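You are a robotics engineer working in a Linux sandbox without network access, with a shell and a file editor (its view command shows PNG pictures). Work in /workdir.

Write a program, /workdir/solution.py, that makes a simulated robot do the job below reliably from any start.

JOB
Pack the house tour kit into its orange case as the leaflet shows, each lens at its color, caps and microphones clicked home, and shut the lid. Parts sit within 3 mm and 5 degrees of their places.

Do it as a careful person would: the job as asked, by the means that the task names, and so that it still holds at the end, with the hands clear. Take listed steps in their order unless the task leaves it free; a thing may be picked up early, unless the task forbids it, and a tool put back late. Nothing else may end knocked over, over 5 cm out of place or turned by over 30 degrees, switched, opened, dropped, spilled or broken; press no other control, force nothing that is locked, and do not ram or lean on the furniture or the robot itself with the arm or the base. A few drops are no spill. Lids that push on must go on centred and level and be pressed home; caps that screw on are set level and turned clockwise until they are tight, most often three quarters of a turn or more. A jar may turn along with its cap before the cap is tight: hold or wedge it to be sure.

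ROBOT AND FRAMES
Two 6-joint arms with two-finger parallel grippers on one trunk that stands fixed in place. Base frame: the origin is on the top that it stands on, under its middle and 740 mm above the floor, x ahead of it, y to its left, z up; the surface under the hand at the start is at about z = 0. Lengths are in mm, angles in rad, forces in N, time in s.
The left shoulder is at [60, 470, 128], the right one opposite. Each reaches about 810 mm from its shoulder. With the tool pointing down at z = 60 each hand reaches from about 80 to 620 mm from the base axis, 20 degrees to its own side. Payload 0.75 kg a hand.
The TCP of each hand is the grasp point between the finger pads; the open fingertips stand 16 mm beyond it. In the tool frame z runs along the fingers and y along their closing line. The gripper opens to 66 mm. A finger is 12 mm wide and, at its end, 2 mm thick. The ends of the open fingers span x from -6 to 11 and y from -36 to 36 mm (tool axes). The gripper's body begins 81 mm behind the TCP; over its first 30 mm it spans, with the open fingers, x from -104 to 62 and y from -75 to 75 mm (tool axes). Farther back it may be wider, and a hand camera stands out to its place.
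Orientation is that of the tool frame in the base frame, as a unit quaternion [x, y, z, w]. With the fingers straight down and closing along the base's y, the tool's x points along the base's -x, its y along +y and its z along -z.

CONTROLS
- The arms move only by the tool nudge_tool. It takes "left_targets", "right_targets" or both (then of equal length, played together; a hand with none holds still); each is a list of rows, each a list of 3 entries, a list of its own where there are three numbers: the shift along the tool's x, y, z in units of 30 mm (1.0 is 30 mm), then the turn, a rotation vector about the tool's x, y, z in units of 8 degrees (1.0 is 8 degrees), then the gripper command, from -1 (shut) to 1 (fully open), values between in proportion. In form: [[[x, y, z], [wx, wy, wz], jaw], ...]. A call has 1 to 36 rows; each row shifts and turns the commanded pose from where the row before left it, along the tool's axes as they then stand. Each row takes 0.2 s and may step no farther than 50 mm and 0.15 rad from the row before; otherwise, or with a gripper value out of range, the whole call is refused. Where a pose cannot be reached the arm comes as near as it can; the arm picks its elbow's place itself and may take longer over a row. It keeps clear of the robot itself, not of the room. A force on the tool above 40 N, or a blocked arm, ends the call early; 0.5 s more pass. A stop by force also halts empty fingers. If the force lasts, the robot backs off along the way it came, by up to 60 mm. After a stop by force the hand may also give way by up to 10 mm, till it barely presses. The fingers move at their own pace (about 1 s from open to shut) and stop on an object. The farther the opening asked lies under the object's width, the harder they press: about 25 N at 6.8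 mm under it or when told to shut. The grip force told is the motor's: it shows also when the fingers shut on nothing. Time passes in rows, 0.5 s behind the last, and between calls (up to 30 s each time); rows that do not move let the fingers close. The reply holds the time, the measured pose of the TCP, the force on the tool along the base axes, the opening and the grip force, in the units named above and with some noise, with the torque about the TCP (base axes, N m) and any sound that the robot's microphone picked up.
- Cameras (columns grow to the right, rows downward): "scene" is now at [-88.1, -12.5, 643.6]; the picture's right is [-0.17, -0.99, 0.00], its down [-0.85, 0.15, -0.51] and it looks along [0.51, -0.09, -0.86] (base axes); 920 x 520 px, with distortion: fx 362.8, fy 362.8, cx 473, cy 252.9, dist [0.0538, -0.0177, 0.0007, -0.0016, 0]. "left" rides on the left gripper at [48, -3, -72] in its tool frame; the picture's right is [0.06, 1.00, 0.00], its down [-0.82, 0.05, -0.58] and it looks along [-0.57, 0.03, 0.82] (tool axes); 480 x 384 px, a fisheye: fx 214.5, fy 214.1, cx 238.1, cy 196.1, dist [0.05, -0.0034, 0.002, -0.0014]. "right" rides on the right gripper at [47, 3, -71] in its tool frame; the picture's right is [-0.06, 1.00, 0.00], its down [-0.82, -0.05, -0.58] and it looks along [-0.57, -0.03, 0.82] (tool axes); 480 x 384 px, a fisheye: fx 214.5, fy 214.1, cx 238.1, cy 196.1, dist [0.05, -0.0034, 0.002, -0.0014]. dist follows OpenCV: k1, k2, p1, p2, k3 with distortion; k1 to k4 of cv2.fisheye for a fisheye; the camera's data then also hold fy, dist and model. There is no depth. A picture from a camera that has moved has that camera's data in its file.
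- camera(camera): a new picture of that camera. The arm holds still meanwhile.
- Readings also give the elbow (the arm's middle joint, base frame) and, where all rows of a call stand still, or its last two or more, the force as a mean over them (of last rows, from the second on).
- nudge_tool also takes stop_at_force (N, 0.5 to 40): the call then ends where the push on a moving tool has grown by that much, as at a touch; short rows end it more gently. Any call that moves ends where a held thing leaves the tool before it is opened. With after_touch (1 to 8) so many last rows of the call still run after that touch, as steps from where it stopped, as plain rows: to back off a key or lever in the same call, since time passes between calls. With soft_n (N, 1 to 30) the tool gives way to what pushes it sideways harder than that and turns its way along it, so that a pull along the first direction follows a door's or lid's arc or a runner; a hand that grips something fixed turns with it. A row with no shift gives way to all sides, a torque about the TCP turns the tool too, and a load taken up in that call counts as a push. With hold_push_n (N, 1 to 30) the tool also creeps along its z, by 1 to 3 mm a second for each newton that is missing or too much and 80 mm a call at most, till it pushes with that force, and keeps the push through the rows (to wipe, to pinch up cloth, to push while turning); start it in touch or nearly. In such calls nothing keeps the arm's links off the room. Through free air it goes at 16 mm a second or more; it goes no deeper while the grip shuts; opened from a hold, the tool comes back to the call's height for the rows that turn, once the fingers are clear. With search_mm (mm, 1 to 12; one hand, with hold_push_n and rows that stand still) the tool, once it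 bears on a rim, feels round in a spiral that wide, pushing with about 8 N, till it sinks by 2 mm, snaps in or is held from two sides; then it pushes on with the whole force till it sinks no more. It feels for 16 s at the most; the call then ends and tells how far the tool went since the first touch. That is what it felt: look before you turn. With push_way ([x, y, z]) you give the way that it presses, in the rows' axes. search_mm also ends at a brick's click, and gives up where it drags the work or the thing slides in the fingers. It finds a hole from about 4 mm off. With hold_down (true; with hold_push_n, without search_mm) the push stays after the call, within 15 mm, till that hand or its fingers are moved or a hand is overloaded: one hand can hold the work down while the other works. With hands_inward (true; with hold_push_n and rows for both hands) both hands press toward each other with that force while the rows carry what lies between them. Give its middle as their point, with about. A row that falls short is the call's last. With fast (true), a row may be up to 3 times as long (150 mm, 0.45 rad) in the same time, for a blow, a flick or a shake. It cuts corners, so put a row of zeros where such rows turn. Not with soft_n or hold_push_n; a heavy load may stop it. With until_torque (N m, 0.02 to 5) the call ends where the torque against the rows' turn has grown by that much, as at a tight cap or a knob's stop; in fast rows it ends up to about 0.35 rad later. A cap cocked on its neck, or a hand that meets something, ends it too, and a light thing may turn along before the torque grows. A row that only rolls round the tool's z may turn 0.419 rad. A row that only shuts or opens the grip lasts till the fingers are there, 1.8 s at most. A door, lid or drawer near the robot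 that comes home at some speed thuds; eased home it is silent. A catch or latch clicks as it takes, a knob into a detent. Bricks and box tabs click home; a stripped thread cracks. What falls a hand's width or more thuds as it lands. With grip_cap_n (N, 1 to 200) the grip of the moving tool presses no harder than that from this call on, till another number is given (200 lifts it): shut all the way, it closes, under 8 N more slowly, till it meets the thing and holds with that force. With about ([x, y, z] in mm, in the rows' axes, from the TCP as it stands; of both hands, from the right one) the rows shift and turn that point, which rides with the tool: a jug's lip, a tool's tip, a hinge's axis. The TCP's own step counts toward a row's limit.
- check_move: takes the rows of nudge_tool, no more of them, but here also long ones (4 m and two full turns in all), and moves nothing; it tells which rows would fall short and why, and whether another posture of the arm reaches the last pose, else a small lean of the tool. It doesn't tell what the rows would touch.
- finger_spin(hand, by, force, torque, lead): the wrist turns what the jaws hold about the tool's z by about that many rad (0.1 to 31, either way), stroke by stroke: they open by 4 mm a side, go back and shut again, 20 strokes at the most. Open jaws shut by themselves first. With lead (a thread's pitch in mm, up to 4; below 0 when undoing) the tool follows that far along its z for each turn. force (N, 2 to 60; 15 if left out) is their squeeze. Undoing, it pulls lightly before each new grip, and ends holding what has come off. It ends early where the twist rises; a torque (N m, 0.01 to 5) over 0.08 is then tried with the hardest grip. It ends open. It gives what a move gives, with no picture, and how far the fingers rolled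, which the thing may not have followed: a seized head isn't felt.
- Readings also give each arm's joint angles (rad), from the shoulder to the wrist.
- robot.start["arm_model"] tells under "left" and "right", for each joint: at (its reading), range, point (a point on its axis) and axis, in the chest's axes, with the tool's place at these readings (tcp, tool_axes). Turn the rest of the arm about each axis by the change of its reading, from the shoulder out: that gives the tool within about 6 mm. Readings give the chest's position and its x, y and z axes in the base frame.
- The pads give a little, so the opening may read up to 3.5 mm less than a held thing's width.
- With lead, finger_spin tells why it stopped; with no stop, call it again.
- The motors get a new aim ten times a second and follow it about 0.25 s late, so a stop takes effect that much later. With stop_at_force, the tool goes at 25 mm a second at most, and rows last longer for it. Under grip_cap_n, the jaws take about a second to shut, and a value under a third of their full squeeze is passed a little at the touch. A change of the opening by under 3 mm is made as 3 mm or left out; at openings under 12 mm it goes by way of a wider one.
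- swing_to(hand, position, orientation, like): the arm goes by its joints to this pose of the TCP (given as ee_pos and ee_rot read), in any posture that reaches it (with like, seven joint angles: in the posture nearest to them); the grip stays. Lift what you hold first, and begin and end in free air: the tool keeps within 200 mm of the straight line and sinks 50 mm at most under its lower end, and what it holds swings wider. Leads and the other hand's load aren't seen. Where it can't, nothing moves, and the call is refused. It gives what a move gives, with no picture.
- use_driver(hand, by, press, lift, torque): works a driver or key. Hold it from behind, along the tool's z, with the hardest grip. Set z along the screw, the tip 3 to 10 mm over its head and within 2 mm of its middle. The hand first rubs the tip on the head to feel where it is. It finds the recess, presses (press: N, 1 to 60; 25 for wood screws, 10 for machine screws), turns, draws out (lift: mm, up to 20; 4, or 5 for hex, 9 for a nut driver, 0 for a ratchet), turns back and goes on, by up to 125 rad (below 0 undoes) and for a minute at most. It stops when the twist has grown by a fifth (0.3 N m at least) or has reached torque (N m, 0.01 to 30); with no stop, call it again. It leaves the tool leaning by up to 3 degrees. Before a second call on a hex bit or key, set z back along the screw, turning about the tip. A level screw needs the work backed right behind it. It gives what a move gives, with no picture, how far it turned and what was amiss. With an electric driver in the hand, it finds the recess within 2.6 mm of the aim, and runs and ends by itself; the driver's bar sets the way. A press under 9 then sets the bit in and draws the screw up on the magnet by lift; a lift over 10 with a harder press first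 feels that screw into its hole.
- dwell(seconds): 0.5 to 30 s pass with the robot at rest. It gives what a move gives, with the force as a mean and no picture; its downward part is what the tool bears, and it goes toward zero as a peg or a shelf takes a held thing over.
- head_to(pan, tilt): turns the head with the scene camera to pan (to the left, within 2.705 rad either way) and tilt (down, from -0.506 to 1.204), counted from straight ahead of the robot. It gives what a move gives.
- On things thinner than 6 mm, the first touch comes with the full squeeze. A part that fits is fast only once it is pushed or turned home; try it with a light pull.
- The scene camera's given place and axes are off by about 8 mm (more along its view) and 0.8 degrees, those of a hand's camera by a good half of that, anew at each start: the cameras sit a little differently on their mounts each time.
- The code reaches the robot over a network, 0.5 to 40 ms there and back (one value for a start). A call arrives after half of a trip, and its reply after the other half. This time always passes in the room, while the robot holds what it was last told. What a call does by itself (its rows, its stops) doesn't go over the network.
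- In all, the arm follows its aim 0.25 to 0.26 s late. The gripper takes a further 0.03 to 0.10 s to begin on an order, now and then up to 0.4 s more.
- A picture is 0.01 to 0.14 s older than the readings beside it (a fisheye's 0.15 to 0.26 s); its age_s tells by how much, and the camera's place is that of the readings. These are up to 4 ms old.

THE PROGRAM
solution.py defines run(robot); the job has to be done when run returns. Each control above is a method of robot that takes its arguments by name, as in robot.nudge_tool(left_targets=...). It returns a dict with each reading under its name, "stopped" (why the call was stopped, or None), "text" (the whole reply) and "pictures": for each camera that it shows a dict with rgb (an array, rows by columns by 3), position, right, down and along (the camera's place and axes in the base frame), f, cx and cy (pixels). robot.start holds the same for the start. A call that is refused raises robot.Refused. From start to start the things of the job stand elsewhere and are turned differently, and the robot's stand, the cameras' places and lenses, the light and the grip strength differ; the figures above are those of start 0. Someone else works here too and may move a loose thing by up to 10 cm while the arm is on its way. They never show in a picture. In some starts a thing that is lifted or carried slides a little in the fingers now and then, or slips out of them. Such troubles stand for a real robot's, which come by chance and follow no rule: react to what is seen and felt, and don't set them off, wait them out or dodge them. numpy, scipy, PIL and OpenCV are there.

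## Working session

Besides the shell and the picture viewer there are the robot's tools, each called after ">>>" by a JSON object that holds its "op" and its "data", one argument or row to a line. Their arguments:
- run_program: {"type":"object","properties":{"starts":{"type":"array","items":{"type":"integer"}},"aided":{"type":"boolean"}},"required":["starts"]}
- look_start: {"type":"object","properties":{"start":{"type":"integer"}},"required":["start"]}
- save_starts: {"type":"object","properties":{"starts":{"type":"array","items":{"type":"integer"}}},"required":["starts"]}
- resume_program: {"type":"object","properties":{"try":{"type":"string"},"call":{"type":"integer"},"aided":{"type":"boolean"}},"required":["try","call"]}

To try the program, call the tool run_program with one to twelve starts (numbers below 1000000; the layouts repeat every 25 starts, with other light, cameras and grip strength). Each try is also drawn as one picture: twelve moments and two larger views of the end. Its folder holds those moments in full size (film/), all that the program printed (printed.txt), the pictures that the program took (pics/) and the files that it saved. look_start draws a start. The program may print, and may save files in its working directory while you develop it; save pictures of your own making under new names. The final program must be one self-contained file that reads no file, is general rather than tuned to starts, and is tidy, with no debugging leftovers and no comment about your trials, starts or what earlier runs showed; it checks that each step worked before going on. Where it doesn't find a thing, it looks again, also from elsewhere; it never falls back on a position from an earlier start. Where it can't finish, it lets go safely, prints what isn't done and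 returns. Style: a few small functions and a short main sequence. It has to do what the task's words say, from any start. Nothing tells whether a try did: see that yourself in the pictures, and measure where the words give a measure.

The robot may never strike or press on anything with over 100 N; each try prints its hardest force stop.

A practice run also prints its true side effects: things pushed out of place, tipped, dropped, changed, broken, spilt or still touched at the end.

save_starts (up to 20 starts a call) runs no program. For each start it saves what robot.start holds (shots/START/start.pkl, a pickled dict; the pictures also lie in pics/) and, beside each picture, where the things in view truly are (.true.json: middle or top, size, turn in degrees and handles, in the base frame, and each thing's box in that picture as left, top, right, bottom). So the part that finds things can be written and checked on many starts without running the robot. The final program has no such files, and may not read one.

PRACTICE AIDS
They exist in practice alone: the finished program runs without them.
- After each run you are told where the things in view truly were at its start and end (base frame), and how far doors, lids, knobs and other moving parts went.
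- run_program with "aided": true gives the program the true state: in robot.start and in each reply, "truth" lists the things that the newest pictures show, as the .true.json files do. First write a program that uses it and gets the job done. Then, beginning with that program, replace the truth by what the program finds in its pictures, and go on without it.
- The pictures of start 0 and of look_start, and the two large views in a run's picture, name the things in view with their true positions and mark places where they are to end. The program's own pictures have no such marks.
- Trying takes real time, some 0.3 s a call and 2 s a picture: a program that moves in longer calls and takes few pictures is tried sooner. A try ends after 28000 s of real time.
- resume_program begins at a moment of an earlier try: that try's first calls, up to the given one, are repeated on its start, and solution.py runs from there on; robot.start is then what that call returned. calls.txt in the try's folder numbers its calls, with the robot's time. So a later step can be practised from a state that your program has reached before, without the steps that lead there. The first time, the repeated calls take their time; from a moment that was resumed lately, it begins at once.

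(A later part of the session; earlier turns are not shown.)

```bash
cd /workdir; cat src/40_pictures* src/45_finding*
```

```text
# ---------------------------------------------------------------- pictures

class Picture:
    """A camera's picture with the camera's pose; blind marks the pixels that tell nothing."""

    def __init__(self, shot, pose=None):
        self.rgb = np.asarray(shot["rgb"], np.float32)
        self.focus = np.array([shot["f"], shot["fy"]])
        self.centre = np.array([shot["cx"], shot["cy"]])
        self.dist = np.asarray(shot["dist"], float)
        self.fisheye = shot["model"] == "fisheye"
        self.pose = pose
        if pose is None:
            self.pose = shift(*shot["position"])
            axes = np.c_[shot["right"], shot["down"], shot["along"]]
            self.pose[:3, :3] = Rotation.from_matrix(axes).as_matrix()
        self.smooth = cv2.GaussianBlur(self.rgb, (0, 0), 0.7)
        self.blind = np.zeros(self.rgb.shape[:2], np.uint8)
        self.blind[:3] = self.blind[-3:] = self.blind[:, :3] = self.blind[:, -3:] = 1
        if self.fisheye:
            rows, columns = np.indices(self.blind.shape)
            self.blind[np.hypot(columns - columns.mean(), rows - rows.mean()) > 235] = 1

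    @property
    def eye(self):
        return origin(self.pose)

    def project(self, points):
        x, y, z = np.moveaxis((points - self.eye) @ self.pose[:3, :3], -1, 0)
        k = self.dist
        if self.fisheye:
            radius = np.hypot(x, y) + 1e-9
            angle = np.arctan2(radius, z)
            scale = angle * np.polyval([k[3], k[2], k[1], k[0], 1], np.minimum(angle, 1.5) ** 2) / radius
            return np.stack([x * scale, y * scale], -1) * self.focus + self.centre
        x, y = x / np.maximum(z, 1), y / np.maximum(z, 1)
        square = np.minimum(x * x + y * y, 4)
        scale = np.polyval([k[4], k[1], k[0], 1], square) + 2 * (k[2] * y + k[3] * x)
        return np.stack([x * scale + k[3] * square, y * scale + k[2] * square], -1) * self.focus + self.centre

    def far_points(self, pixels):
        """Points on the pixels' lines of sight: where these meet the table, or 2 m off."""
        undistort = cv2.fisheye.undistortPoints if self.fisheye else cv2.undistortPoints
        scaled = (np.reshape(pixels, (-1, 1, 2)) - self.centre) / self.focus
        sight = unit(rotate(self.pose, at_height(undistort(scaled, np.eye(3), self.dist)[:, 0], 1)))
        return self.eye + sight * self.eye[Z] / np.maximum(-sight[:, Z:], self.eye[Z] / 2000)

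    def covered(self, bodies, margin):
        """The pixels that are blind or that show one of the bodies, grown by margin."""
        height, width = self.blind.shape
        points = self.far_points(grid(np.arange(1, height, 3), np.arange(1, width, 3))[:, ::-1])
        hidden = np.any([np.zeros(len(points))] + [body.hides(points, self.eye, margin) for body in bodies], 0)
        hidden = hidden.reshape((height + 1) // 3, -1).astype(np.uint8)
        return cv2.resize(hidden, (width, height), interpolation=cv2.INTER_NEAREST) | self.blind

    def lookup(self, image, pixels):
        column, row = np.moveaxis(np.rint(pixels).astype(int), -1, 0)
        return image[row.clip(0, image.shape[0] - 1), column.clip(0, image.shape[1] - 1)]

    def sees(self, points):
        return self.lookup(self.blind, self.project(points)) == 0

    def across(self, points, along):
        """The pixels of edge points and the picture's direction across the edge at each."""
        pixels = self.project(points)
        return pixels, unit(self.project(points + 0.2 * along) - pixels)[..., ::-1] * (1, -1)

    def contrast(self, points, along, masked=True):
        """How plainly the picture shows edges at the points: a mean along the last axis."""
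        soft = cv2.GaussianBlur(np.log(self.rgb + 10), (0, 0), 1.5)
        counted = 1 - self.blind[..., None] * masked
        soft_x, soft_y = cv2.Sobel(soft, -1, 1, 0) * counted, cv2.Sobel(soft, -1, 0, 1) * counted
        pixels, normal = self.across(points, along)
        slope = self.lookup(soft_x, pixels) * normal[..., :1] + self.lookup(soft_y, pixels) * normal[..., 1:]
        return np.sqrt(np.minimum(length(slope), 1.0)).mean(-1)

    def nearest_edges(self, points, along, reach):
        """The picture's edges within reach (pixels) of edge points: pixels, normals, strengths."""
        pixels, normal = self.across(points, along)
        offsets = np.arange(-reach - 1, reach + 1.01, 0.5)
        profile = 0
        for aside in (-1, 0, 1):
            line = (pixels + aside * normal[:, ::-1] * (1, -1))[:, None] + offsets[:, None] * normal[:, None]
            profile += cv2.remap(self.smooth, line.astype(np.float32), None, cv2.INTER_CUBIC) / 3
        slope = length(profile[:, 2:] - profile[:, :-2])
        before, here, after = slope[:, :-2], slope[:, 1:-1], slope[:, 2:]
        offsets = offsets[2:-2]
        merit = ((here >= before) & (here >= after)) * np.sqrt(here) * np.exp(-0.5 * (offsets / reach) ** 2)
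        best = np.arange(len(pixels)), merit.argmax(1)
        between = (before - after)[best] / np.minimum((before - 2 * here + after)[best], -1e-6) / 4
        found = pixels + (offsets[best[1]] + between.clip(-0.25, 0.25))[:, None] * normal
        return found, normal, here[best] * (merit[best] > 0)


def visible_outline(picture, shape, pose, blockers):
    """The edge points of a shape at a pose, and their directions, that the picture can show."""
    points, along = shape.outline(origin(inverse(pose) @ picture.pose))
    points, along = apply(pose, points), rotate(pose, along)
    shown = picture.sees(points)
    for blocker in blockers:
        shown[shown] = ~blocker.hides(points[shown], picture.eye)
    return points[shown], along[shown]


def search_edges(picture, shape, pose, pivot, twists, blockers=()):
    """Among the twists of the pose about pivot, the pose whose edges show best."""
    points, along = visible_outline(picture, shape, pose, blockers)
    if len(points) < 12:
        return pose
    every = slice(None, None, 1 + len(points) // 160)
    moves = pivot @ twist(twists) @ inverse(pivot)
    return moves[picture.contrast(apply(moves, points[every]), rotate(moves, along[every])).argmax()] @ pose


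def fit_edges(picture, shape, expected, pivot, spread, blockers=(), guess=None, reaches=(6, 4, 3, 2, 2)):
    """Fit a shape's pose to the picture's edges; spread tells how far it may twist about pivot.

    Gives the pose and the share of its visible edges that the picture bears out.
    """
    back = inverse(pivot)
    pose = expected if guess is None else guess
    six = untwist(back @ pose @ inverse(expected) @ pivot)
    for reach in reaches:
        points, along = visible_outline(picture, shape, pose, blockers)
        if len(points) < 12:
            return expected, 0.0
        found, normal, strength = picture.nearest_edges(points, along, reach)
        local = apply(back @ expected @ inverse(pose), points)
        weight = np.minimum(strength / 8, 1) * min(1, (60 / len(points)) ** 0.5)

        def gaps(six):
            return dot(picture.project(apply(pivot @ twist(six), local)) - found, normal)

        six = solve(lambda six: gaps(six) * weight * 6 / reach, spread, six, 1.5 * weight + 1e-6, 3)
        pose = pivot @ twist(six) @ back @ expected
    return pose, np.mean((abs(gaps(six)) < 0.8) & (strength > 3))
# ---------------------------------------------------------------- finding things by colour and shape

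# Greenness, warmth and lightness of each colour: logarithms of ratios, the last two against the table.
TINTS = {"dark": (0, -0.03, -0.7), "grey": (0, 0, -0.1), "white": (0.01, 0.09, 0.4), "yellow": (0.46, 1.37, 0),
         "teal": (0.32, -0.62, -0.25), "blue": (0.05, -1.3, -0.1), "green": (0.78, -0.07, -0.15),
         "red": (-0.55, 1.6, -0.4), "cyan": (0.2, -0.8, 0.6), "orange": (-0.08, 1.3, 0),
         "glass": (-0.03, -0.75, -1.2), "navy": (-0.06, -0.7, -0.4)}
TO_TINTS = np.float32([(-0.5, 1, -0.5), (1, 0, -1), (1 / 3, 1 / 3, 1 / 3)]).T       # from log red, green, blue
Match = collections.namedtuple("Match", "quality pose")


def weighed(tints):
    """Tints scaled so that equal differences tell about equally much."""
    scaled = np.asarray(tints, np.float32) * np.float32((1, 0.5, 0.13))
    return scaled / np.sqrt(np.maximum(length(scaled[..., :2]) / 0.22, 1))[..., None]


def correlate(image, template):
    return cv2.matchTemplate(image.astype(np.float32), template.astype(np.float32), cv2.TM_CCORR)


class Colours:
    """How each pixel of a picture differs from the green table round it; known bodies are left out."""

    def __init__(self, picture, known=(), margin=3):
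        self.picture = picture
        tints = np.log(picture.smooth + 8) @ TO_TINTS
        soft = cv2.GaussianBlur(tints, (0, 0), 1.5)
        table = (abs(soft[..., 0] - 0.2) < 0.1) & (abs(soft[..., 1]) < 0.35) & (picture.blind == 0)
        share = (table + np.float32(1e-4))[..., None]
        usual = (tints * share ** 2).sum((0, 1)) / (share ** 2).sum()
        local = cv2.blur(np.where(table[..., None], tints, usual) * share, (61, 61)) / cv2.blur(share, (61, 61))[..., None]
        self.table = (usual[0], 0, 0)
        self.excess = weighed(tints - usual * (0, 1, 0) - local * (0, 0, 1))
        self.excess -= weighed(local * (1, 1, 0) - usual * (0, 1, 0))
        self.open = (picture.covered(known, margin) == 0).astype(np.float32)
        self.table_pixels = np.uint8(table)

    def within_table(self):
        """Leave out all that lies beyond the table's edges."""
        outlines = cv2.findContours(cv2.erode(self.table_pixels, np.ones((7, 7))), cv2.RETR_EXTERNAL, cv2.CHAIN_APPROX_SIMPLE)[0]
        large = [outline for outline in outlines if cv2.contourArea(outline) > 2000]
        inside = np.zeros_like(self.open)
        self.open *= cv2.fillConvexPoly(inside, cv2.convexHull(np.vstack(large)), 1) if large else inside
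        return self

    def sample(self, points):
        """The excess over the table at a grid of points, and whether the picture is open there."""
        pixels = self.picture.project(points).astype(np.float32)
        return cv2.remap(self.excess, pixels, None, cv2.INTER_LINEAR), cv2.remap(self.open, pixels, None, cv2.INTER_LINEAR)

    def bare(self, points):
        """How much a grid of points looks like the bare table, and how much like something else."""
        excess, open_ = self.sample(points)
        other = (length(excess) / 0.09 - 0.6).clip(0, 1)
        return (1 - other) * open_, other * open_

    def screen(self, shape, poses, cell, border):
        """A grid of points, cell apart and square to the sight, over the shape at all of the poses."""
        corners = apply(poses, shape.corners).reshape(-1, 3) - self.picture.eye
        sight = corners.mean(0)
        aside = unit(np.cross(sight, (1e-6, 0, 1)))
        axes = np.array([unit(np.cross(sight, aside)), aside]) * cell
        spread = abs(corners / (corners @ unit(sight)).clip(1)[:, None] @ axes.T).max(0) * length(sight) / cell ** 2
        half = (spread + 1).astype(int).clip(0, 120) + border
        return self.picture.eye + sight + (np.moveaxis(np.indices(2 * half + 1), 0, -1) - half) @ axes

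    def paint(self, shape, pose, screen):
        """The excess that the shape at a pose would give on a screen, and where it covers that."""
        eye = self.picture.eye
        local = apply(inverse(pose), np.vstack([screen.reshape(-1, 3), eye]))
        met = shape.first_met(local[:-1], local[-1]).reshape(screen.shape[:2])
        palette = np.exp(np.array([*(TINTS[prism.colour] for prism in shape.prisms), self.table]) @ inverse(TO_TINTS))
        pixel = length(screen.mean((0, 1)) - eye) / self.picture.focus[0] / length(screen[0, 1] - screen[0, 0])
        blurred = cv2.GaussianBlur(palette[met], (0, 0), np.hypot(1.1 * pixel, 0.4))
        return weighed(np.log(blurred) @ TO_TINTS) - weighed(self.table), np.uint8(met >= 0)

    def match(self, shape, poses, reach, cell):
        """For each of the poses, the best match of the shape within reach (mm) of it, sideways.

        The quality is 1 where all of the shape shows in its colours with the table all round it.
        """
        rim, extra = 1 + int(np.cbrt((shape.high - shape.low).prod()) / 5 / cell), int(reach / cell)
        screen = self.screen(shape, poses, cell, rim + extra)
        excess, open_ = self.sample(screen)
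        excess *= open_[..., None]
        sights = screen - self.picture.eye
        sight, (rows, columns) = sights.mean((0, 1)), np.array(open_.shape) - 2 * extra
        matches = []
        for pose in poses:
            template, covered = self.paint(shape, pose, screen[extra:, extra:][:rows, :columns])
            window = cv2.dilate(covered, cv2.getStructuringElement(cv2.MORPH_ELLIPSE, (2 * rim + 1,) * 2))
            quality = 2 * correlate(excess, template) / (
                correlate(dot(excess, excess), window) + correlate(0.25 + 0.75 * open_, dot(template, template)) + 1e-6)
            row, column = np.unravel_index(quality.argmax(), quality.shape)
            toward = sights[row + rows // 2, column + columns // 2]
            matches.append(Match(quality.max(), shift(*(toward * sight[Z] / min(toward[Z], -1) - sight)[:2]) @ pose))
        return sorted(matches, key=lambda match: -match.quality)

    def refine(self, shape, pose, reach, cell, turning=7.5):
        """The best match near a pose, within reach (mm) and turning (degrees) of it."""
        for step, near in ((turning / 1.5, reach), (turning / 4, 3 * cell)):
            pivot = shift(*apply(pose, shape.corners).mean(0))
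            poses = pivot @ turn(Z, np.array([-1, 0, 1] if turning else [0]) * step * DEG) @ inverse(pivot) @ pose
            quality, pose = self.match(shape, poses, near, cell)[0]
        return Match(quality, pose)

    def blobs(self):
        """Spots on the table where something shows that is not known."""
        xs, ys = np.arange(-160, 760, 4), np.arange(-660, 661, 4)
        points = grid(xs, ys, [12]).reshape(len(xs), len(ys), 3)
        table, other = self.bare(points)
        something = cv2.GaussianBlur(other, (0, 0), 2.0)
        something *= cv2.blur(table, (41, 41)) > cv2.blur(other, (41, 41))
        something *= length(points - self.picture.eye) < 2.2 * self.picture.eye[Z]
        spots = []
        while something.max() > 0.4 and len(spots) < 50:
            row, column = np.unravel_index(something.argmax(), something.shape)
            spots.append(points[row, column])
            cv2.circle(something, (int(column), int(row)), 9, 0, -1)
        return spots


def best_of(matches):
    return max(matches, key=lambda match: match.quality)


def poses_at(kind, rest, spot):
    """The poses, 15 degrees apart, that a part can have at a spot when it lies in this rest."""
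    spins = len(kind.spins) if abs(rest[Z, Z]) > 0.9 else 1
    return shift(*spot[:2]) @ turn(Z, np.arange(0, 360 / spins, 15) * DEG) @ rest


def find_case(picture):
    """The open case's pose according to a picture of the whole table, and how well it is borne out."""
    colours = Colours(picture, FIXED)
    pose = best_of(colours.match(OPEN_CASE, shift(*spot) @ turn(Z, np.arange(0, 360, 15) * DEG), 120, 12)[0]
                   for spot in grid((200, 400), (-220, 0, 220))).pose
    quality, pose = colours.refine(OPEN_CASE, pose, 40, 4, turning=15)
    steps = np.arange(-12, 13, 2)
    pose = search_edges(picture, FOAM_TOP, pose, pose, grid(steps, steps, [0], [0], [0], np.arange(-5, 6) * DEG))
    lid = Body("lid", LID, lid_pose(pose, LID_OPEN))
    return Match(quality, fit_edges(picture, FOAM_TOP, pose, pose, (10, 10, 0, 0, 0, 0.05), [lid], None, (3, 2, 2))[0])


def find_leaflet(picture, known):
    """The pose of the leaflet, which stands across the table."""
    colours = Colours(picture, known, 8)
    pose = best_of(colours.match(LEAFLET_FOOT, shift(*spot) @ turn(Z, np.arange(-102, -77, 4) * DEG), 64, 6)[0]
                   for spot in grid((350, 450, 550), np.arange(-400, 401, 100))).pose
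    pose = colours.refine(LEAFLET_FOOT, pose, 30, 3, turning=3).pose
    return fit_edges(picture, LEAFLET, pose, pose, (10, 10, 0, 0, 0, 0.03), known, reaches=(6, 4, 3, 2))[0]


def find_parts(colours, sought):
    """The parts that lie on the table in a picture; those of the sought kind may lie on any side."""
    candidates = []
    for spot in colours.blobs():
        matches = []
        for kind in KINDS:
            for i in range(len(kind.rests)) if kind is sought else [kind.usual]:
                quality, pose = colours.match(kind.shape, poses_at(kind, kind.rests[i], spot), 30, 2.5)[0]
                matches.append((quality, pose, kind, 1.0 if i == kind.usual else 0.94))
        for quality, pose, kind, trust in sorted(matches, key=lambda match: -match[0] * match[3])[:3]:
            if quality > 0.5:
                quality, pose = colours.refine(kind.shape, pose, 9, 1.5, 7.5 * (not kind.stands_round(pose)))
                candidates.append(Part(kind, quality * trust, pose))
    found = []
    for part in sorted(candidates, key=lambda part: -part.quality - 0.002 * part.kind.size.max()):
        if part.quality > 0.6 and not any(part.overlaps(other, colours.picture.eye) for other in found):
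            found.append(part)
    return found


def find_facing(colours, part):
    """The best match among a part's pose and that turned by one, two or three right angles."""
    middle = shift(*apply(part.pose, part.kind.middle[None])[0])
    poses = middle @ turn(Z, np.arange(4) * 90 * DEG) @ inverse(middle) @ part.pose
    if part.kind.stands_round(part.pose):
        return colours.refine(part.shape, part.pose, 8, 0.8, 0)
    return best_of(colours.refine(part.shape, pose, 20, 0.8) for pose in poses)
```

```bash
cd /workdir; cat src/50_arm* src/55_room* src/60_calib*
```

```text
# ---------------------------------------------------------------- the arms

JOINT_LOW = np.array([-0.85, -1.7, 0.12, -2.9, 0.35, -2.95])
JOINT_HIGH = np.array([1.31, 1.17, 3.02, 2.9, 2.12, 2.95])
PARKED = np.array([-0.1, -0.45, 1.75, 0.0, 1.8, 0.0])
FRICTION_LAG = np.array([3, 14, 5, 3, 2, 3]) * 1e-3
USUAL_SAG = np.array([0, -8, -14, 0, 2, 0]) * 1e-3
DOWN = turn(Y, 180 * DEG)               # fingers down, the hand's camera toward -x
OPEN = 66.0
FINGER_EDGES = np.array([[(8.6, 0.5, 16.6), (-1.2, -0.1, 15.1)],        # y counts from the pad
                         [(-1.2, -0.1, 15.1), (-25.3, 6.73, -50.0)],
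                         [(8.6, 0.5, 16.6), (18.03, 22.06, -32.0)]])
FINGER_HULL = np.array([(8.6, 0.5, 16.6), (-1.2, -0.1, 15.1), (-40, 11, -90), (-30, 80, -80),
                        (22, 31, -52), (22, 70, -60)])


def arm_frames(sign, joints):
    """Frames at the shoulder, the elbow and the TCP; sign is 1 for the right arm, else -1."""
    waist, shoulder, elbow, roll, pitch, spin = np.moveaxis(joints, -1, 0)
    upper = shift(60, -470 * sign, 127.8) @ turn(Z, sign * waist) @ turn(Y, shoulder)
    fore = upper @ shift(59.6, 0, 300) @ turn(Y, elbow)
    wrist = fore @ shift(z=300) @ turn(Z, sign * roll) @ turn(Y, pitch) @ turn(Z, sign * spin)
    return upper, fore, wrist @ shift(z=199.7)


def arm_joints(sign, tool):
    """The joint angles that put the TCP at a pose (or a stack of poses); NaN out of reach."""
    x, y, z = np.moveaxis(origin(tool) - 199.7 * tool[..., :3, Z] - (60, -470 * sign, 127.8), -1, 0)
    upper, kink, radius = np.hypot(59.6, 300), np.arctan2(59.6, 300), np.hypot(x, y)
    cosine = (radius ** 2 + z ** 2 - upper ** 2 - 300 ** 2) / (2 * upper * 300)
    bend = np.arccos(np.where(abs(cosine) <= 1, cosine, np.nan))
    shoulder = np.arctan2(radius, z) - np.arctan2(300 * np.sin(bend), upper + 300 * np.cos(bend)) - kink
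    waist, elbow = np.arctan2(y, x), bend + kink
    hand = turn(Y, -shoulder - elbow) @ turn(Z, -waist) @ tool
    return np.stack([sign * waist, shoulder, elbow, sign * np.arctan2(hand[..., Y, Z], hand[..., X, Z]),
                     np.arccos(hand[..., Z, Z].clip(-1, 1)),
                     sign * np.arctan2(hand[..., Z, Y], -hand[..., Z, X])], -1)


def finger_points(points, opening):
    """Points given for one finger, from its pad, on both fingers in the tool frame."""
    one = points + (0, opening / 2, 0)
    return np.stack([one, one * (1, -1, 1)])


class Arm:
    """One arm, moved by its joints. Its joint angles are the readings plus calibrated offsets."""

    def __init__(self, robot, side):
        self.robot, self.side, self.sign = robot, side, 1 if side == "right" else -1
        self.offsets = np.zeros(6)
        self.mount = (shift(47, 2.8 * self.sign, -71.3) @ turn(Z, 3.45 * DEG * self.sign)
                      @ turn(Y, -35 * DEG) @ turn(Z, 90 * DEG))
        self.read(robot.start)
        self.aim = self.readings.copy()                     # where the motors are told to go
        self.sag = USUAL_SAG.copy()                         # aim minus reading, apart from friction
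        self.unloaded = self.force                          # the force that is read in free air
        self.jaw = OPEN
        self.heard = ""
        self.held = None                                    # the part in the hand
        self.held_width = OPEN                              # the opening when it was gripped
        self.hold = self.grasp = None                       # its pose in the tool frame: seen, and as gripped

    def read(self, reply):
        """Take in a reply; the TCP's reading is the finer one and trims those of the joints."""
        angles, place = np.delete(reply[self.side + "_joint angles"], 2), reply[self.side + "_ee_pos"]
        trim = solve(lambda trim: (origin(arm_frames(self.sign, angles + trim)[2]) - place) / 0.1,
                     np.full(6, 7e-4), outlier=np.inf, rounds=1)
        self.readings = angles + trim
        self.opening = reply[self.side + "_grip_width"]
        self.force = reply[self.side + "_wrist_force"][Z]

    @property
    def joints(self):
        return self.readings + self.offsets

    @property
    def tool(self):
        return arm_frames(self.sign, self.joints)[2]

    def joints_for(self, tool):
        """Joint angles for a pose (or a stack of poses) of the TCP; NaN beyond the joints' range."""
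        joints = arm_joints(self.sign, tool)
        within = ((joints - self.offsets > JOINT_LOW) & (joints - self.offsets < JOINT_HIGH)).all(-1)
        return np.where(within[..., None], joints, np.nan)

    def rows_to(self, aim, pace):
        """Rows for nudge_tool that take the aim straight through joint space, pace mm at a time."""
        for count in itertools.count(1):
            tools = arm_frames(self.sign, np.linspace(self.aim, aim, count + 1))[2]
            steps = untwist(inverse(tools[:-1]) @ tools[1:])
            if length(steps[:, :3]).max() <= pace and length(steps[:, 3:]).max() < 0.145:
                break
        self.aim = aim
        jaw = 2 * self.jaw / OPEN - 1
        return [[(step[:3] / 30).tolist(), (step[3:] / (8 * DEG)).tolist(), jaw] for step in steps]

    def send(self, rows):
        for first in range(0, len(rows), 36):
            reply = self.robot.nudge_tool(**{self.side + "_targets": rows[first:first + 36]})
            self.read(reply)
            self.heard += reply["text"]
            if reply["stopped"]:
                self.aim = self.readings.copy()
                raise Setback(f"the {self.side} arm was stopped: {reply['stopped']}")

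    def follow(self, path, pace=45.0, rest=3):
        """Go through the joint angles of the path, aiming ahead by what friction and weight hold back."""
        last, rows = self.readings, []
        for goal in np.asarray(path) - self.offsets:
            lead = self.sag + np.sign(goal - last) * (abs(goal - last) > 0.003) * FRICTION_LAG
            rows += self.rows_to(last + lead, pace) if (abs(last + lead - self.aim) > 0.008).any() else []
            rows += self.rows_to(goal + lead, pace)
            last = goal
        self.send(rows + self.rows_to(self.aim, 1) * rest)
        self.sag += (0.45, 0.7, 0.7, 0.45, 0.7, 0.45) * (last - self.readings).clip(-0.015, 0.015)
        self.unloaded = self.force

    def reset_aim(self):
        """Tell the motors outright to go to the aim, so that it is known exactly again."""
        tool = arm_frames(self.sign, self.aim)[2]
        self.read(self.robot.swing_to(hand=self.side, position=origin(tool).tolist(),
                                      orientation=Rotation.from_matrix(tool[:3, :3]).as_quat().tolist(),
                                      like=np.insert(self.aim, 2, 0).tolist()))

    def line(self, goal):
        """Joint angles along the straight way from where the TCP is to a pose."""
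        six = untwist(inverse(self.tool) @ goal)
        count = 1 + int(length(six[:3]) / 12 + length(six[3:]) / 0.1)
        path = arm_joints(self.sign, self.tool @ twist(np.linspace(six / count, six, count)))
        if np.isnan(path).any() or abs(np.diff(np.vstack([self.joints, path]), axis=0)).max() > 1:
            raise Setback(f"the {self.side} arm cannot go straight on")
        return path

    def slide(self, goal, pace=15.0):
        self.follow(self.line(goal), pace, rest=2)

    def home_in(self, goal, point, within):
        """Come down on a pose in short strokes, until a point of the tool frame is within mm of its place."""
        stroke = arm_joints(self.sign, np.array([shift(z=15) @ goal, goal]))
        if np.isnan(stroke).any():
            raise Setback(f"the {self.side} arm cannot reach")
        for _ in range(7):
            self.follow(stroke, 8.0, rest=1)
            miss = (apply(self.tool, point[None]) - apply(goal, point[None]))[0]
            say('   home', miss)  #DBG
            if length(miss[:2]) < within and abs(miss[Z]) < 2 * within:
                break
            within *= 1.1

    def sink(self, depth, force, step=2.5):
        """Lower the hand step by step; tells whether it came to bear with the force, or snapped, on the way."""
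        start, lead = self.tool, self.aim - self.joints
        for gone in np.linspace(0, depth, 1 + int(np.ceil(max(depth, 0.1) / step)))[1:]:
            joints = arm_joints(self.sign, shift(z=-gone) @ start)
            if np.isnan(joints).any():
                raise Setback(f"the {self.side} arm cannot reach")
            self.send(self.rows_to(joints + lead, 10))
            say('   sink', round(gone, 1), origin(self.tool) - origin(start), round(self.force - self.unloaded, 1), extra(self.robot.last['text']))  #DBG
            if self.force - self.unloaded > force or self.snapped:
                return True
        return False

    @property
    def snapped(self):
        return "snap" in self.heard or "click" in self.heard

    def grip(self, opening):
        """Move the fingers; gives the opening at which they come to rest."""
        self.jaw = float(np.clip(opening, 0, OPEN))
        for _ in range(4):
            before = self.opening
            self.send(self.rows_to(self.aim, 1))
            if abs(self.opening - self.jaw) < 1.5 or abs(self.opening - before) < 0.4:
                break
        return self.opening

    def look(self):
        """A picture of the hand's camera, blind where the fingers are."""
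        shot = self.robot.camera(camera=self.side)["pictures"][self.side]
        picture = Picture(shot, self.tool @ self.mount)
        picture.fingers = np.zeros_like(picture.blind)
        for hull in finger_points(FINGER_HULL, self.opening):
            lines = np.linspace(hull[:, None], hull[None], 12).reshape(-1, 3)
            pixels = picture.project(apply(self.tool, lines)).astype(np.int32)
            cv2.fillConvexPoly(picture.fingers, cv2.convexHull(pixels), 1)
        picture.fingers[340:] = 1
        picture.blind |= cv2.dilate(picture.fingers, np.ones((7, 7), np.uint8))
        return picture
# ---------------------------------------------------------------- keeping clear

def finger_balls():
    balls = []
    for back in (1, 4, 8, 13, 19, 26, 35, 46, 60, 75):
        radius = 1.2 + 0.2 * back
        for x in np.linspace(-2.2 - 0.37 * back + radius, 9.6 + 0.2 * back - radius, 3 if back < 15 else 2):
            balls.append((x, 1.2 + 0.27 * back, 16.5 - back, radius))
    return np.array(balls)


# Balls (x, y, z, radius) round the robot's links, each in its link's frame.
FINGER = finger_balls()
UPPER_ARM, FOREARM = grid([0], [0], (190, 245, 300), [50]), grid([0], [0], np.arange(0, 251, 50), [45])
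HAND = np.vstack([balls_in((-33, -79, -113), (33, 79, -79), 17), balls_in((-108, -23, -127), (-20, 23, -79), 23),
                  [(47, 0, -82, 22), (0, 0, -130, 48), (0, 0, -165, 48), (0, 0, -200, 48)]])
LEAST_GAPS = np.r_[np.full(len(UPPER_ARM) + len(FOREARM), 12),
                   (0.08 * length(np.vstack([HAND, FINGER, FINGER])[:, :3] - PINCH)).clip(1, 8)]


def held_balls(arm):
    """Balls along the edges of the part in an arm's hand, in the tool frame."""
    points = np.vstack([solid.edges[::5, :3] for solid in arm.held.shape.solids])
    return np.c_[apply(arm.hold, points), np.ones(len(points))]


class Obstacles:
    """The solids of some bodies, and the table, as rounded boxes."""

    def __init__(self, bodies):
        solids = [(body.pose @ solid.middle, solid) for body in bodies for solid in body.shape.solids]
        self.frames = inverse(np.array([middle for middle, _ in solids]))
        self.radii = np.array([solid.radius for _, solid in solids])
        self.halves = np.array([solid.half for _, solid in solids]) - np.outer(self.radii, (1, 1, 0))

    def distances(self, points, chosen=slice(None)):
        beyond = np.maximum(abs(apply(self.frames[chosen], points)) - self.halves[chosen, None], 0)
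        sideways = np.maximum(np.hypot(beyond[..., X], beyond[..., Y]) - self.radii[chosen, None], 0)
        return np.hypot(sideways, beyond[..., Z])

    def gaps(self, frames, balls):
        """How far each ball stays clear (up to 50 mm) with its frame at each of the poses."""
        middle = balls[:, :3].mean(0, keepdims=True)
        extent = (length(balls[:, :3] - middle) + balls[:, 3]).max()
        centres = apply(frames, balls[:, :3])
        nearest = centres[..., Z].copy()
        for solid, near in enumerate(self.distances(apply(frames, middle)[:, 0]) < extent + 50):
            if near.any():
                distances = self.distances(centres[near].reshape(-1, 3), [solid])
                nearest[near] = np.minimum(nearest[near], distances.reshape(-1, len(balls)))
        return np.minimum(nearest - balls[:, 3], 50)

    def arm_gaps(self, arm, joints, opening, laden=False):
        """How far each ball of an arm, and of its load if laden, stays clear in each of the postures."""
        upper, fore, tool = arm_frames(arm.sign, joints)
        groups = [(upper, UPPER_ARM), (fore, FOREARM), (tool, HAND), (tool @ shift(y=opening / 2), FINGER),
                  (tool @ shift(y=-opening / 2), FINGER * (1, -1, 1, 1))] + ([(tool, held_balls(arm))] if laden else [])
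        return np.hstack([self.gaps(*group) for group in groups])

    def room(self, arm, tools, opening):
        """For each pose of the tool, how many times over the arm keeps its least gaps; 0 out of reach."""
        joints = arm.joints_for(tools)
        reached = ~np.isnan(joints).any(1)
        room = np.zeros(len(tools))
        if reached.any():
            gaps = self.arm_gaps(arm, joints[reached], np.broadcast_to(opening, len(tools))[reached])
            room[reached] = (gaps / LEAST_GAPS).min(1).clip(0, 3)
        return room


MAST = Body("mast", Shape(Prism(circle(92), 0, 47, None), Prism(circle(66), 47, 92, None),
                          Prism(circle(40), 0, 500, None, frame=shift(z=60) @ turn(Y, -17 * DEG))), np.eye(4))
ARM_FOOT = Shape(Prism(circle(206), 0, 18, None), Prism(circle(140), 0, 150, None),
                 Prism(rectangle(130, 100, -130), 0, 70, None))
FIXED = [MAST, *(Body("arm's foot", ARM_FOOT, shift(60, y)) for y in (-470, 470))]
PARKED_ARM = Shape(Prism(rectangle(520, 170, 100), 230, 560, None))


def waypoints(arm, joints):
    """Postures above this one, and drawn back from it, that a way round things may lead through."""
    tool = arm_frames(arm.sign, joints)[2]
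    lifted = arm.joints_for(shift(z=np.array([20, 45, 80, 130, 190])) @ tool)
    drawn_back = [np.r_[joints[0], posture, joints[5]] for posture in
                  ((0.2, 1.45, 0, 1.4), (0.0, 1.3, 0, 1.75), (-0.2, 1.9, 0, 1.4), PARKED[1:5])]
    halfway = [(joints + posture) / 2 for posture in drawn_back]
    return [joints, *lifted[~np.isnan(lifted).any(1)], *halfway, *drawn_back]


def effort(joints, others):
    """Roughly how far (mm) the hand travels between postures."""
    return length((others - joints) * (400, 400, 300, 250, 250, 200))


def find_way(arm, goal, obstacles, margin):
    """Joint angles that lead to the goal margin clear of the obstacles, less near the two ends."""
    start, laden = arm.joints, arm.held is not None
    at_ends = obstacles.arm_gaps(arm, np.array([start, goal]), arm.opening, laden)
    checked = {}

    def is_clear(one, other):
        key = one.tobytes() + other.tobytes()
        if key not in checked:
            postures = np.linspace(one, other, 2 + int(effort(one, other) / 14))
            tips = origin(arm_frames(arm.sign, np.vstack([postures, start, goal]))[2])
            away = length(tips[:-2, None] - tips[-2:])[..., None]
            needed = (0.7 * at_ends - 1 + 0.12 * away).min(1).clip(None, margin)
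            checked[key] = (obstacles.arm_gaps(arm, postures, arm.opening, laden) >= needed).all()
        return checked[key]

    def step_out(joints):
        steps = shift(*grid((-35, 0, 35), (-35, 0, 35), (35, 0)).T) @ arm_frames(arm.sign, joints)[2]
        postures = np.vstack([arm.joints_for(steps), joints + 0.15 * (PARKED - joints) * (0, 1, 1, 1, 1, 0)])
        postures = postures[~np.isnan(postures).any(1)]
        crowding = np.exp(-obstacles.arm_gaps(arm, postures, arm.opening, laden) / 12).sum(1)
        return next((posture for posture in postures[crowding.argsort()] if is_clear(joints, posture)), joints)

    outward, inward = [start], [goal]
    for _ in range(6):
        first, last = outward[-1], inward[0]
        pairs = itertools.product(waypoints(arm, first), waypoints(arm, last))
        for one, other in sorted(pairs, key=lambda p: effort(first, p[0]) + effort(*p) + effort(p[1], last)):
            if is_clear(first, one) and is_clear(other, last) and is_clear(one, other):
                way = [*outward, one, other, *inward]
                return [posture for posture, after in zip(way[1:], way[2:]) if (posture != after).any()] + [goal]
        outward, inward = [*outward, step_out(first)], [step_out(last), *inward]
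    raise Setback(f"no free way for the {arm.side} arm")


def leaning_hands(leans):
    """Orientations of the tool: every spin about its own axis, at these leans to every side."""
    lean, side, spin = grid(np.array(leans) * DEG, np.arange(0, 360, 30) * DEG, np.arange(0, 360, 30) * DEG).T
    distinct = (lean > 0) | (side == 0)
    return (turn(Z, side) @ turn(Y, lean) @ turn(Z, spin) @ DOWN)[distinct]


def lean_of(tool):
    return np.arccos(-tool[..., Z, Z].clip(-1, 1))
# ---------------------------------------------------------------- calibration

ANY_WAY = (20, 20, 15, 0.08, 0.08, 0.08)


def finger_outline(opening):
    edges = np.vstack([edge_samples(*ends, np.zeros(3), np.zeros(3), spacing=1.5) for ends in FINGER_EDGES])
    points = finger_points(edges[:, :3], opening).reshape(-1, 3)
    return points, np.vstack([edges[:, 3:6], edges[:, 3:6] * (1, -1, 1)])


class FingerView:
    """A hand camera's picture as evidence of where the camera sits on the hand."""

    def __init__(self, picture, opening):
        self.picture = picture
        self.points, self.along = finger_outline(opening)

    def seen_from(self, mount):
        """The fingers' edge points and directions, placed as the picture would see them."""
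        placed = self.picture.pose @ inverse(mount)
        return apply(placed, self.points), rotate(placed, self.along)

    def match(self, mount, reach):
        self.found, self.normal, self.strength = self.picture.nearest_edges(*self.seen_from(mount), reach)
        return self

    def gaps(self, mount):
        pixels = self.picture.project(self.seen_from(mount)[0])
        return dot(pixels - self.found, self.normal) * np.minimum(self.strength / 8, 1)


def fit_mount(views, mount):
    """The camera's pose on the hand that puts the fingers where the views show them."""
    shifts = grid(np.arange(-10, 11), np.arange(-10, 11), np.arange(-18, 19, 2))
    mounts = mount @ shift(*shifts.T)
    contrast = sum(view.picture.contrast(*(each[:, ::5] for each in view.seen_from(mounts)), masked=False)
                   for view in views)
    six = np.r_[shifts[contrast.argmax()], 0, 0, 0]
    for reach in (4, 3, 2, 2):
        for view in views:
            view.match(mount @ twist(six), reach)
        six = solve(lambda six: np.concatenate([view.gaps(mount @ twist(six)) for view in views]),
                    (5, 5, 8, 0.006, 0.006, 0.006), six, 0.5)
    return mount @ twist(six)


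def see_foam(picture, case_pose, blockers):
    """The case's pose according to a picture of its foam, and how well the picture bears it out."""
    pivot, steps = case_pose @ shift(z=FOAM), np.arange(-30, 31, 4)
    twists = grid(steps, steps, (-20, -10, 0, 10, 20), [0], [0], np.arange(-7.5, 8, 2.5) * DEG)
    guess = search_edges(picture, FOAM_TOP, case_pose, pivot, twists, blockers)
    return fit_edges(picture, FOAM_TOP, case_pose, pivot, ANY_WAY, blockers, guess, (6, 5, 4, 3, 3, 2, 2))


def adjust(arms, case, sightings):
    """Fit the joints' offsets, the cameras' mounts and the case's pose to the sightings.

    A sighting is an arm, its readings, the case's pose in the camera's frame and a FingerView.
    """
    def unpack(values):
        mounts = [arm.mount @ twist(six) for arm, six in zip(arms, values[12:24].reshape(2, 6))]
        return values[:12].reshape(2, 6), mounts, case.pose @ shift(*values[24:26]) @ turn(Z, values[26])

    def misfit(values):
        offsets, mounts, case_pose = unpack(values)
        gaps = []
        for arm, readings, seen, fingers in sightings:
            i = arms.index(arm)
            camera = arm_frames(arm.sign, readings + offsets[i])[2] @ mounts[i]
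            gaps += [untwist(inverse(case_pose) @ camera @ seen) / (0.4, 0.4, 0.6, 0.003, 0.003, 0.002),
                     fingers.gaps(mounts[i]) / 1.5]
        return np.concatenate(gaps)

    spread = np.r_[[0.015, 0.015, 0.015, 0.05, 0.05, 0.05] * 2, [1, 1, 1, 0.006, 0.006, 0.006] * 2, 20, 20, 0.05]
    values = np.r_[arms[0].offsets, arms[1].offsets, np.zeros(15)]
    for outlier in (np.inf, 3.0):
        values = solve(misfit, spread, values, outlier, 3)
    worst = abs(misfit(values)).max()
    offsets, mounts, case.pose = unpack(values)
    for arm, own_offsets, mount in zip(arms, offsets, mounts):
        arm.offsets, arm.mount = own_offsets, mount
    return worst
```

```bash
cd /workdir; cat src/70_bench* src/75_planning*
```

```text
# ---------------------------------------------------------------- the bench: what is where

TABLE = grid(np.arange(-60, 631, 30), np.arange(-540, 541, 30), [12])
WALL_BEHIND_LEAFLET = 200.0


class Bench:
    """The robot, and all that is known of the things round it."""

    def __init__(self, robot):
        self.robot = robot
        self.arms = [Arm(robot, "left"), Arm(robot, "right")]
        self.case, self.leaflet, self.wall = Body("case", CASE), Body("leaflet", LEAFLET), Body("wall", WALL)
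        self.lid_angle = LID_OPEN
        self.loose, self.filled = [], []        # the parts on the table, and the places that hold theirs
        self.scene_camera = None                # its pose, once that is corrected
        self.doubt = np.ones(len(TABLE))        # how likely a part was overlooked at each spot

    @property
    def lid(self):
        return Body("lid", LID, lid_pose(self.case.pose, self.lid_angle))

    @property
    def packed(self):
        return [Body(place.kind.name, place.kind.shape, self.case.pose @ seat_of(place)) for place in self.filled]

    def bodies(self, without=()):
        things = [*FIXED, self.case, self.lid, self.leaflet, self.wall, *self.packed, *self.loose]
        return [thing for thing in things if thing not in without]

    def obstacles(self, arm, without=()):
        other = Body("other arm", PARKED_ARM, shift(60, 470 * arm.sign))
        return Obstacles([*self.bodies(without), other])

    def park(self, arm):
        if effort(arm.joints, PARKED) > 90:
            arm.follow(find_way(arm, PARKED, self.obstacles(arm), 35))

    def travel(self, arm, goal, margin=25):
        """Take a hand to a posture, with the other arm out of the way."""
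        if np.isnan(goal).any():
            raise Setback(f"the {arm.side} arm cannot reach")
        self.park(self.arms[arm is self.arms[0]])
        arm.follow(find_way(arm, goal, self.obstacles(arm), margin))

    def overview(self):
        """A picture of the whole table, with both arms out of the way."""
        for arm in self.arms:
            self.park(arm)
        return Picture(self.robot.camera(camera="scene")["pictures"]["scene"], self.scene_camera)

    def viewpoints(self, arm, point, distances, leans, margin, cost):
        """Costs and postures, cheapest first, in which the hand's camera has a free view of a point."""
        tools = shift(*point) @ leaning_hands(leans)[:, None] @ shift(-25, 0, -np.array(distances, float))
        tools = tools.reshape(-1, 4, 4)
        joints = arm.joints_for(tools)
        costs = cost(tools, joints)
        obstacles = self.obstacles(arm)
        screens = [*FIXED, self.lid, self.leaflet] + [self.case] * int(point[Z] < FOAM)
        for i in np.argsort(costs)[:np.isfinite(costs).sum()]:
            eye = origin(tools[i] @ arm.mount)
            if (not any(body.hides(np.array([point]), eye, 9)[0] for body in screens)
                    and obstacles.arm_gaps(arm, joints[[i]], OPEN).min() >= margin):
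                yield costs[i], joints[i]

    def take_stock(self, picture, sought=None):
        """Bring the loose parts up to date with a picture; gives which spots of the table it shows."""
        colours = Colours(picture, self.bodies(self.loose))
        around = grid((-3, 0, 3), (-3, 0, 3), [0])[None]
        self.loose = [part for part in self.loose if colours.bare(part.centre + around)[0].mean() < 0.7]
        for part in self.loose:
            if not part.checked and length(part.centre - picture.eye) < 320:
                quality, pose = colours.refine(part.shape, part.pose, 20, 1.5, 0)
                part.pose = pose if quality > 0.8 else part.pose
        found = find_parts(Colours(picture, self.bodies(), 5).within_table(), sought)
        say('stock', len(self.loose), [(p.name, round(float(p.quality), 2), true_err(p)) for p in found])  #DBG
        self.loose += [part for part in found if not any(part.overlaps(other, picture.eye) for other in self.loose)]
        return colours.sample(TABLE[None])[1][0] > 0.5


# ---------------------------------------------------------------- getting to know the bench

def see_leaflet(bench, picture):
    bench.leaflet.pose = find_leaflet(picture, [*FIXED, bench.case, bench.lid])
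    bench.wall.pose = shift(bench.leaflet.pose[X, 3] + WALL_BEHIND_LEAFLET) @ turn(Z, -90 * DEG)
    say('leaflet', origin(bench.leaflet.pose))  #DBG


def see_fixtures(bench):
    """Park the arms, and find the case, the leaflet and the wall; gives the picture that shows them."""
    for arm in bench.arms:
        arm.follow([arm.joints - (0, 0.35, 0, 0, 0, 0), PARKED], rest=0)
        arm.reset_aim()
    for pan, tilt in ((0.0, 1.05), (0.15, 0.95), (-0.15, 0.95)):
        bench.robot.head_to(pan=pan, tilt=tilt)
        picture = bench.overview()
        quality, bench.case.pose = find_case(picture)
        say('case', quality, origin(bench.case.pose))  #DBG
        if quality > 0.5:
            see_leaflet(bench, picture)
            return picture
    raise Setback("the open case is nowhere to be seen")


def foam_view(bench, arm, visited, sure):
    """A posture with a view of the foam, unlike those visited; a cautious one unless the arm is sure."""
    def cost(tools, joints):
        if not visited:
            return lean_of(tools) * 300 + effort(arm.joints, joints) / 5
        novelty = np.min([length((joints - old) * (6, 4, 4, 2, 2, 1)) for old in visited], 0)
        return effort(arm.joints, joints) / 400 - novelty

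    for x in np.roll((0, -50, 50), -len(visited)):
        spot = origin(bench.case.pose @ shift(x, -10, FOAM))
        for _, joints in bench.viewpoints(arm, spot, (90, 140, 190) if sure else (170, 210), (0, 15, 30, 45),
                                          30 if sure else 45, cost):
            return joints
    raise Setback(f"the {arm.side} hand has no view of the case")


def calibrate(bench):
    """Look at the foam from several sides with each hand, and calibrate the arms by it."""
    sightings = []
    for arm in bench.arms:
        visited, good = [], 0
        while good < 6 and len(visited) < 10:
            visited.append(foam_view(bench, arm, visited, good > 1))
            bench.travel(arm, visited[-1], 30 if good > 1 else 45)
            picture = arm.look()
            if not good:
                arm.mount = fit_mount([FingerView(picture, arm.opening)], arm.mount)
                picture = arm.look()
            pose, share = see_foam(picture, bench.case.pose, [bench.lid])
            if share > 0.7:
                good += 1
                sightings.append((arm, arm.readings, inverse(picture.pose) @ pose,
                                  FingerView(picture, arm.opening).match(arm.mount, 3)))
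                worst = adjust(bench.arms, bench.case, sightings)
                say(arm.side, round(share, 2), round(worst, 1), np.round(arm.offsets / DEG, 2))  #DBG
                if worst > 15:
                    raise Setback("the views of the case disagree")
        if good < 4:
            raise Setback(f"the {arm.side} hand's camera does not show the case")


def get_ready(bench):
    """Find everything on the table, and calibrate the arms and the scene camera."""
    picture = see_fixtures(bench)
    seen = bench.case.pose
    calibrate(bench)
    seen, _ = fit_edges(picture, FOAM_TOP, bench.case.pose, picture.pose, (8, 8, 10, 0.014, 0.014, 0.014),
                        [bench.lid], seen, (3, 2, 2))
    bench.scene_camera = picture.pose = bench.case.pose @ inverse(seen) @ picture.pose
    see_leaflet(bench, picture)
    bench.doubt = 1 - 0.9 * bench.take_stock(picture)


def survey(bench, sought):
    """Look over the whole table again, for things that have moved."""
    picture = bench.overview()
    quality, pose = find_case(picture)
    if quality > 0.5 and corner_shift(CASE, pose, bench.case.pose) > 12:
        bench.case.pose = pose
    bench.doubt = np.maximum(bench.doubt, 0.3 - 0.2 * bench.take_stock(picture, sought))


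def look_at(bench, spot, facing):
    """A picture of a spot of the table from close by, onto faces with this normal; None if there is no view."""
    choices = []
    for arm in bench.arms:
        def cost(tools, joints):
            aslant = np.maximum(0.45 - abs(unit(origin(tools @ arm.mount) - spot) @ facing), 0)
            return (effort(arm.joints, joints) / 4 + 150 * lean_of(tools) + 2 * length(origin(tools) - spot)
                    + 1500 * aslant + 20 * np.maximum(85 - tools[:, Z, 3], 0))

        views = bench.viewpoints(arm, spot, (85, 125, 180, 250), (0, 20, 40, 60), 22, cost)
        choices += [(*view, arm) for view in itertools.islice(views, 1)]
    if choices:
        _, joints, arm = min(choices, key=lambda choice: choice[0])
        bench.travel(arm, joints)
        return arm.look()


def inspect(bench, sighting, sought):
    """Look at a part that was sighted: at what it really is, where it lies and which way it faces."""
    spot, facing = sighting.centre, np.eye(3)[Z] if sighting.kind.round else sighting.pose[:3, Y]
    picture = look_at(bench, spot, facing)
    sighting.checked = True
    if picture:
        bench.loose.remove(sighting)
        bench.take_stock(picture, sought)
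        for part in bench.loose:
            if length(part.centre - spot) < 35:
                part.quality, part.pose = find_facing(Colours(picture, bench.bodies([part])), part)
                part.checked = part.kind.round or abs(part.pose[:3, Y] @ facing) > 0.7
                say('inspected', part.name, round(part.quality, 2), true_err(part))  #DBG


def search(bench, sought):
    """Look at the spot, or the sighting, where a part of a kind is most likely to have been overlooked."""
    doubt = bench.doubt * (Obstacles(bench.bodies()).distances(TABLE).min(0) > 10)
    doubt = (length(TABLE[:, None] - TABLE) < 70) @ doubt * (doubt > 0)
    unchecked = [part for part in bench.loose if not part.checked]
    if unchecked and doubt.max() < 2.5:
        return inspect(bench, min(unchecked, key=lambda part: part.quality), sought)
    spot = TABLE[doubt.argmax()]
    bench.doubt[length(TABLE - spot) < 35] = 0
    picture = look_at(bench, spot, np.eye(3)[Z])
    say('search', spot, doubt.max(), bool(picture))  #DBG
    if picture:
        bench.doubt[bench.take_stock(picture, sought) & (length(TABLE - spot) < 150)] = 0


def find(bench, kind):
    """A loose part of a kind, seen from close by; looks again, and from elsewhere, until one is found."""
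    surveyed = False
    for _ in range(50):
        sightings = [part for part in bench.loose if part.kind is kind]
        if sightings:
            part = max(sightings, key=lambda part: (part.checked, part.quality))
            if part.checked:
                return part
            inspect(bench, part, kind)
        elif surveyed:
            search(bench, kind)
        else:
            survey(bench, kind)
            surveyed = True
    raise Missing(f"no {kind.name} is to be found")
# ---------------------------------------------------------------- choosing grips

HOVER = 40.0                            # height above a grip from which the hand looks and comes down
SPREAD = 12.0                           # how much wider than a part the fingers open
# The grip is the tool's pose in the part's frame. The target is the part's pose on the table or,
# if the move packs it, in its seat.
Move = collections.namedtuple("Move", "arm part width grip target packs")


def tool_costs(bench, arm, tools, openings, heights, without=()):
    """What it costs to have the tool at each pose, and at the heights above it; inf where it cannot be."""
    obstacles, room = bench.obstacles(arm, without), np.full(len(tools), 3.0)
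    for height in heights:
        free = room > 0.25
        room[free] = np.minimum(room[free], obstacles.room(arm, shift(z=height) @ tools[free],
                                                           np.broadcast_to(openings, len(tools))[free]))
    joints = arm.joints_for(tools) - arm.offsets
    cramped = np.maximum(1 - np.minimum(joints - JOINT_LOW, JOINT_HIGH - joints) / 0.2, 0).sum(1)
    costs = lean_of(tools) ** 2 * 3 + 3 / room.clip(0.25) + 8 * (1 - room).clip(0) + 2 * cramped + abs(joints[:, 5]) / 10
    return np.where(room > 0.25, costs, np.inf)


def grip_costs(bench, part, poses, heights):
    """For the part at each pose: what each arm's each grip costs, and with which spin.

    Both results are arrays of poses by arms by grips.
    """
    kind = part.kind
    tools = poses[:, None, None] @ kind.spins[:, None] @ kind.grips
    fitting = (abs(tools[..., Z, Y]) < 0.2) & (lean_of(tools) < 62 * DEG) & (kind.awkwardness < 5)
    openings = np.broadcast_to(np.minimum(kind.widths + SPREAD, OPEN), fitting.shape)
    costs = np.full((2,) + fitting.shape, np.inf)
    for arm, cost in zip(bench.arms, costs):
        cost[fitting] = tool_costs(bench, arm, tools[fitting], openings[fitting], heights, [part])
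    return costs.min(2).swapaxes(0, 1), costs.argmin(2).swapaxes(0, 1)


def free_spots(bench, part):
    """Free spots on the table where a part can be put down: one for each arm, and one for both."""
    spots = grid(np.arange(90, 470, 20), np.arange(-460, 461, 20), [10])
    obstacles = Obstacles(bench.bodies([part]))
    gaps = np.minimum(obstacles.distances(spots).min(0), obstacles.distances(spots + (0, 0, 130)).min(0) - 50)
    unseen = (length(spots[:, None] - TABLE[bench.doubt > 0.5]) < 50).any(1)
    crowding = np.maximum(part.kind.size.max() / 2 + 60 - gaps, 0) * 6 + 300 * unseen
    left, right = (length(spots - (60, y, 10)) for y in (470, -470))
    askew = np.maximum(0.45 * (470 - abs(spots[:, Y])) + 60 - spots[:, X], 0) * 3
    wishes = abs(left - 340) + abs(spots[:, Y] - 300), abs(right - 340) + abs(spots[:, Y] + 300), np.maximum(left, right)
    return np.array([spots[(crowding + askew + wish).argmin(), :2] for wish in wishes])


def table_stops(bench, part):
    """Poses in which a part can be put down, and how unsteady it would be in each."""
    kind, yaws = part.kind, turn(Z, np.arange(0, 360, 45) * DEG)
    stops = (shift(*free_spots(bench, part).T)[:, None, None] @ yaws[:, None] @ kind.rests).reshape(-1, 4, 4)
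    rolls = kind.round & (abs(stops[:, Z, Z]) < 0.9)
    return stops, (apply(stops, kind.middle[None])[:, 0, Z] / kind.size.min()) ** 2 / 2 + 6 * rolls


def next_move(bench, part, place):
    """The first move of the cheapest way to pack a part, by way of the table where that is needed."""
    kind = part.kind
    poses = np.array([part.pose, bench.case.pose @ seat_of(place, 4)])
    here, here_spins = grip_costs(bench, part, poses[:1], (0, HOVER))
    onward, spins = grip_costs(bench, part, poses[1:], (0, place.depth, place.depth + 26))
    onward *= 2
    total = here + onward + kind.awkwardness
    if total.min() > 14:
        stops, unsteadiness = table_stops(bench, part)
        at_stops, stop_spins = grip_costs(bench, part, stops, (0, HOVER))
        at_stops += 2 + unsteadiness[:, None, None]
        cheapest = onward[0]
        for _ in range(3):
            from_stops = at_stops + (at_stops + cheapest + kind.awkwardness).min((1, 2), keepdims=True)
            cheapest = np.minimum(cheapest, from_stops.min(0))
        total = here + np.vstack([onward, from_stops]) + kind.awkwardness
        poses, spins = np.vstack([poses, stops]), np.vstack([spins, stop_spins])
    if np.isinf(total.min()):
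        raise Setback(f"no grip brings the {part.name} to its place")
    target, arm, grip = np.unravel_index(total.argmin(), total.shape)
    spin = kind.spins[here_spins[0, arm, grip]]
    pose = (poses[1 + target] if target else seat_of(place)) @ kind.spins[spins[target, arm, grip]] @ inverse(spin)
    return Move(bench.arms[arm], part, kind.widths[grip], spin @ kind.grips[grip], pose, target == 0)
```

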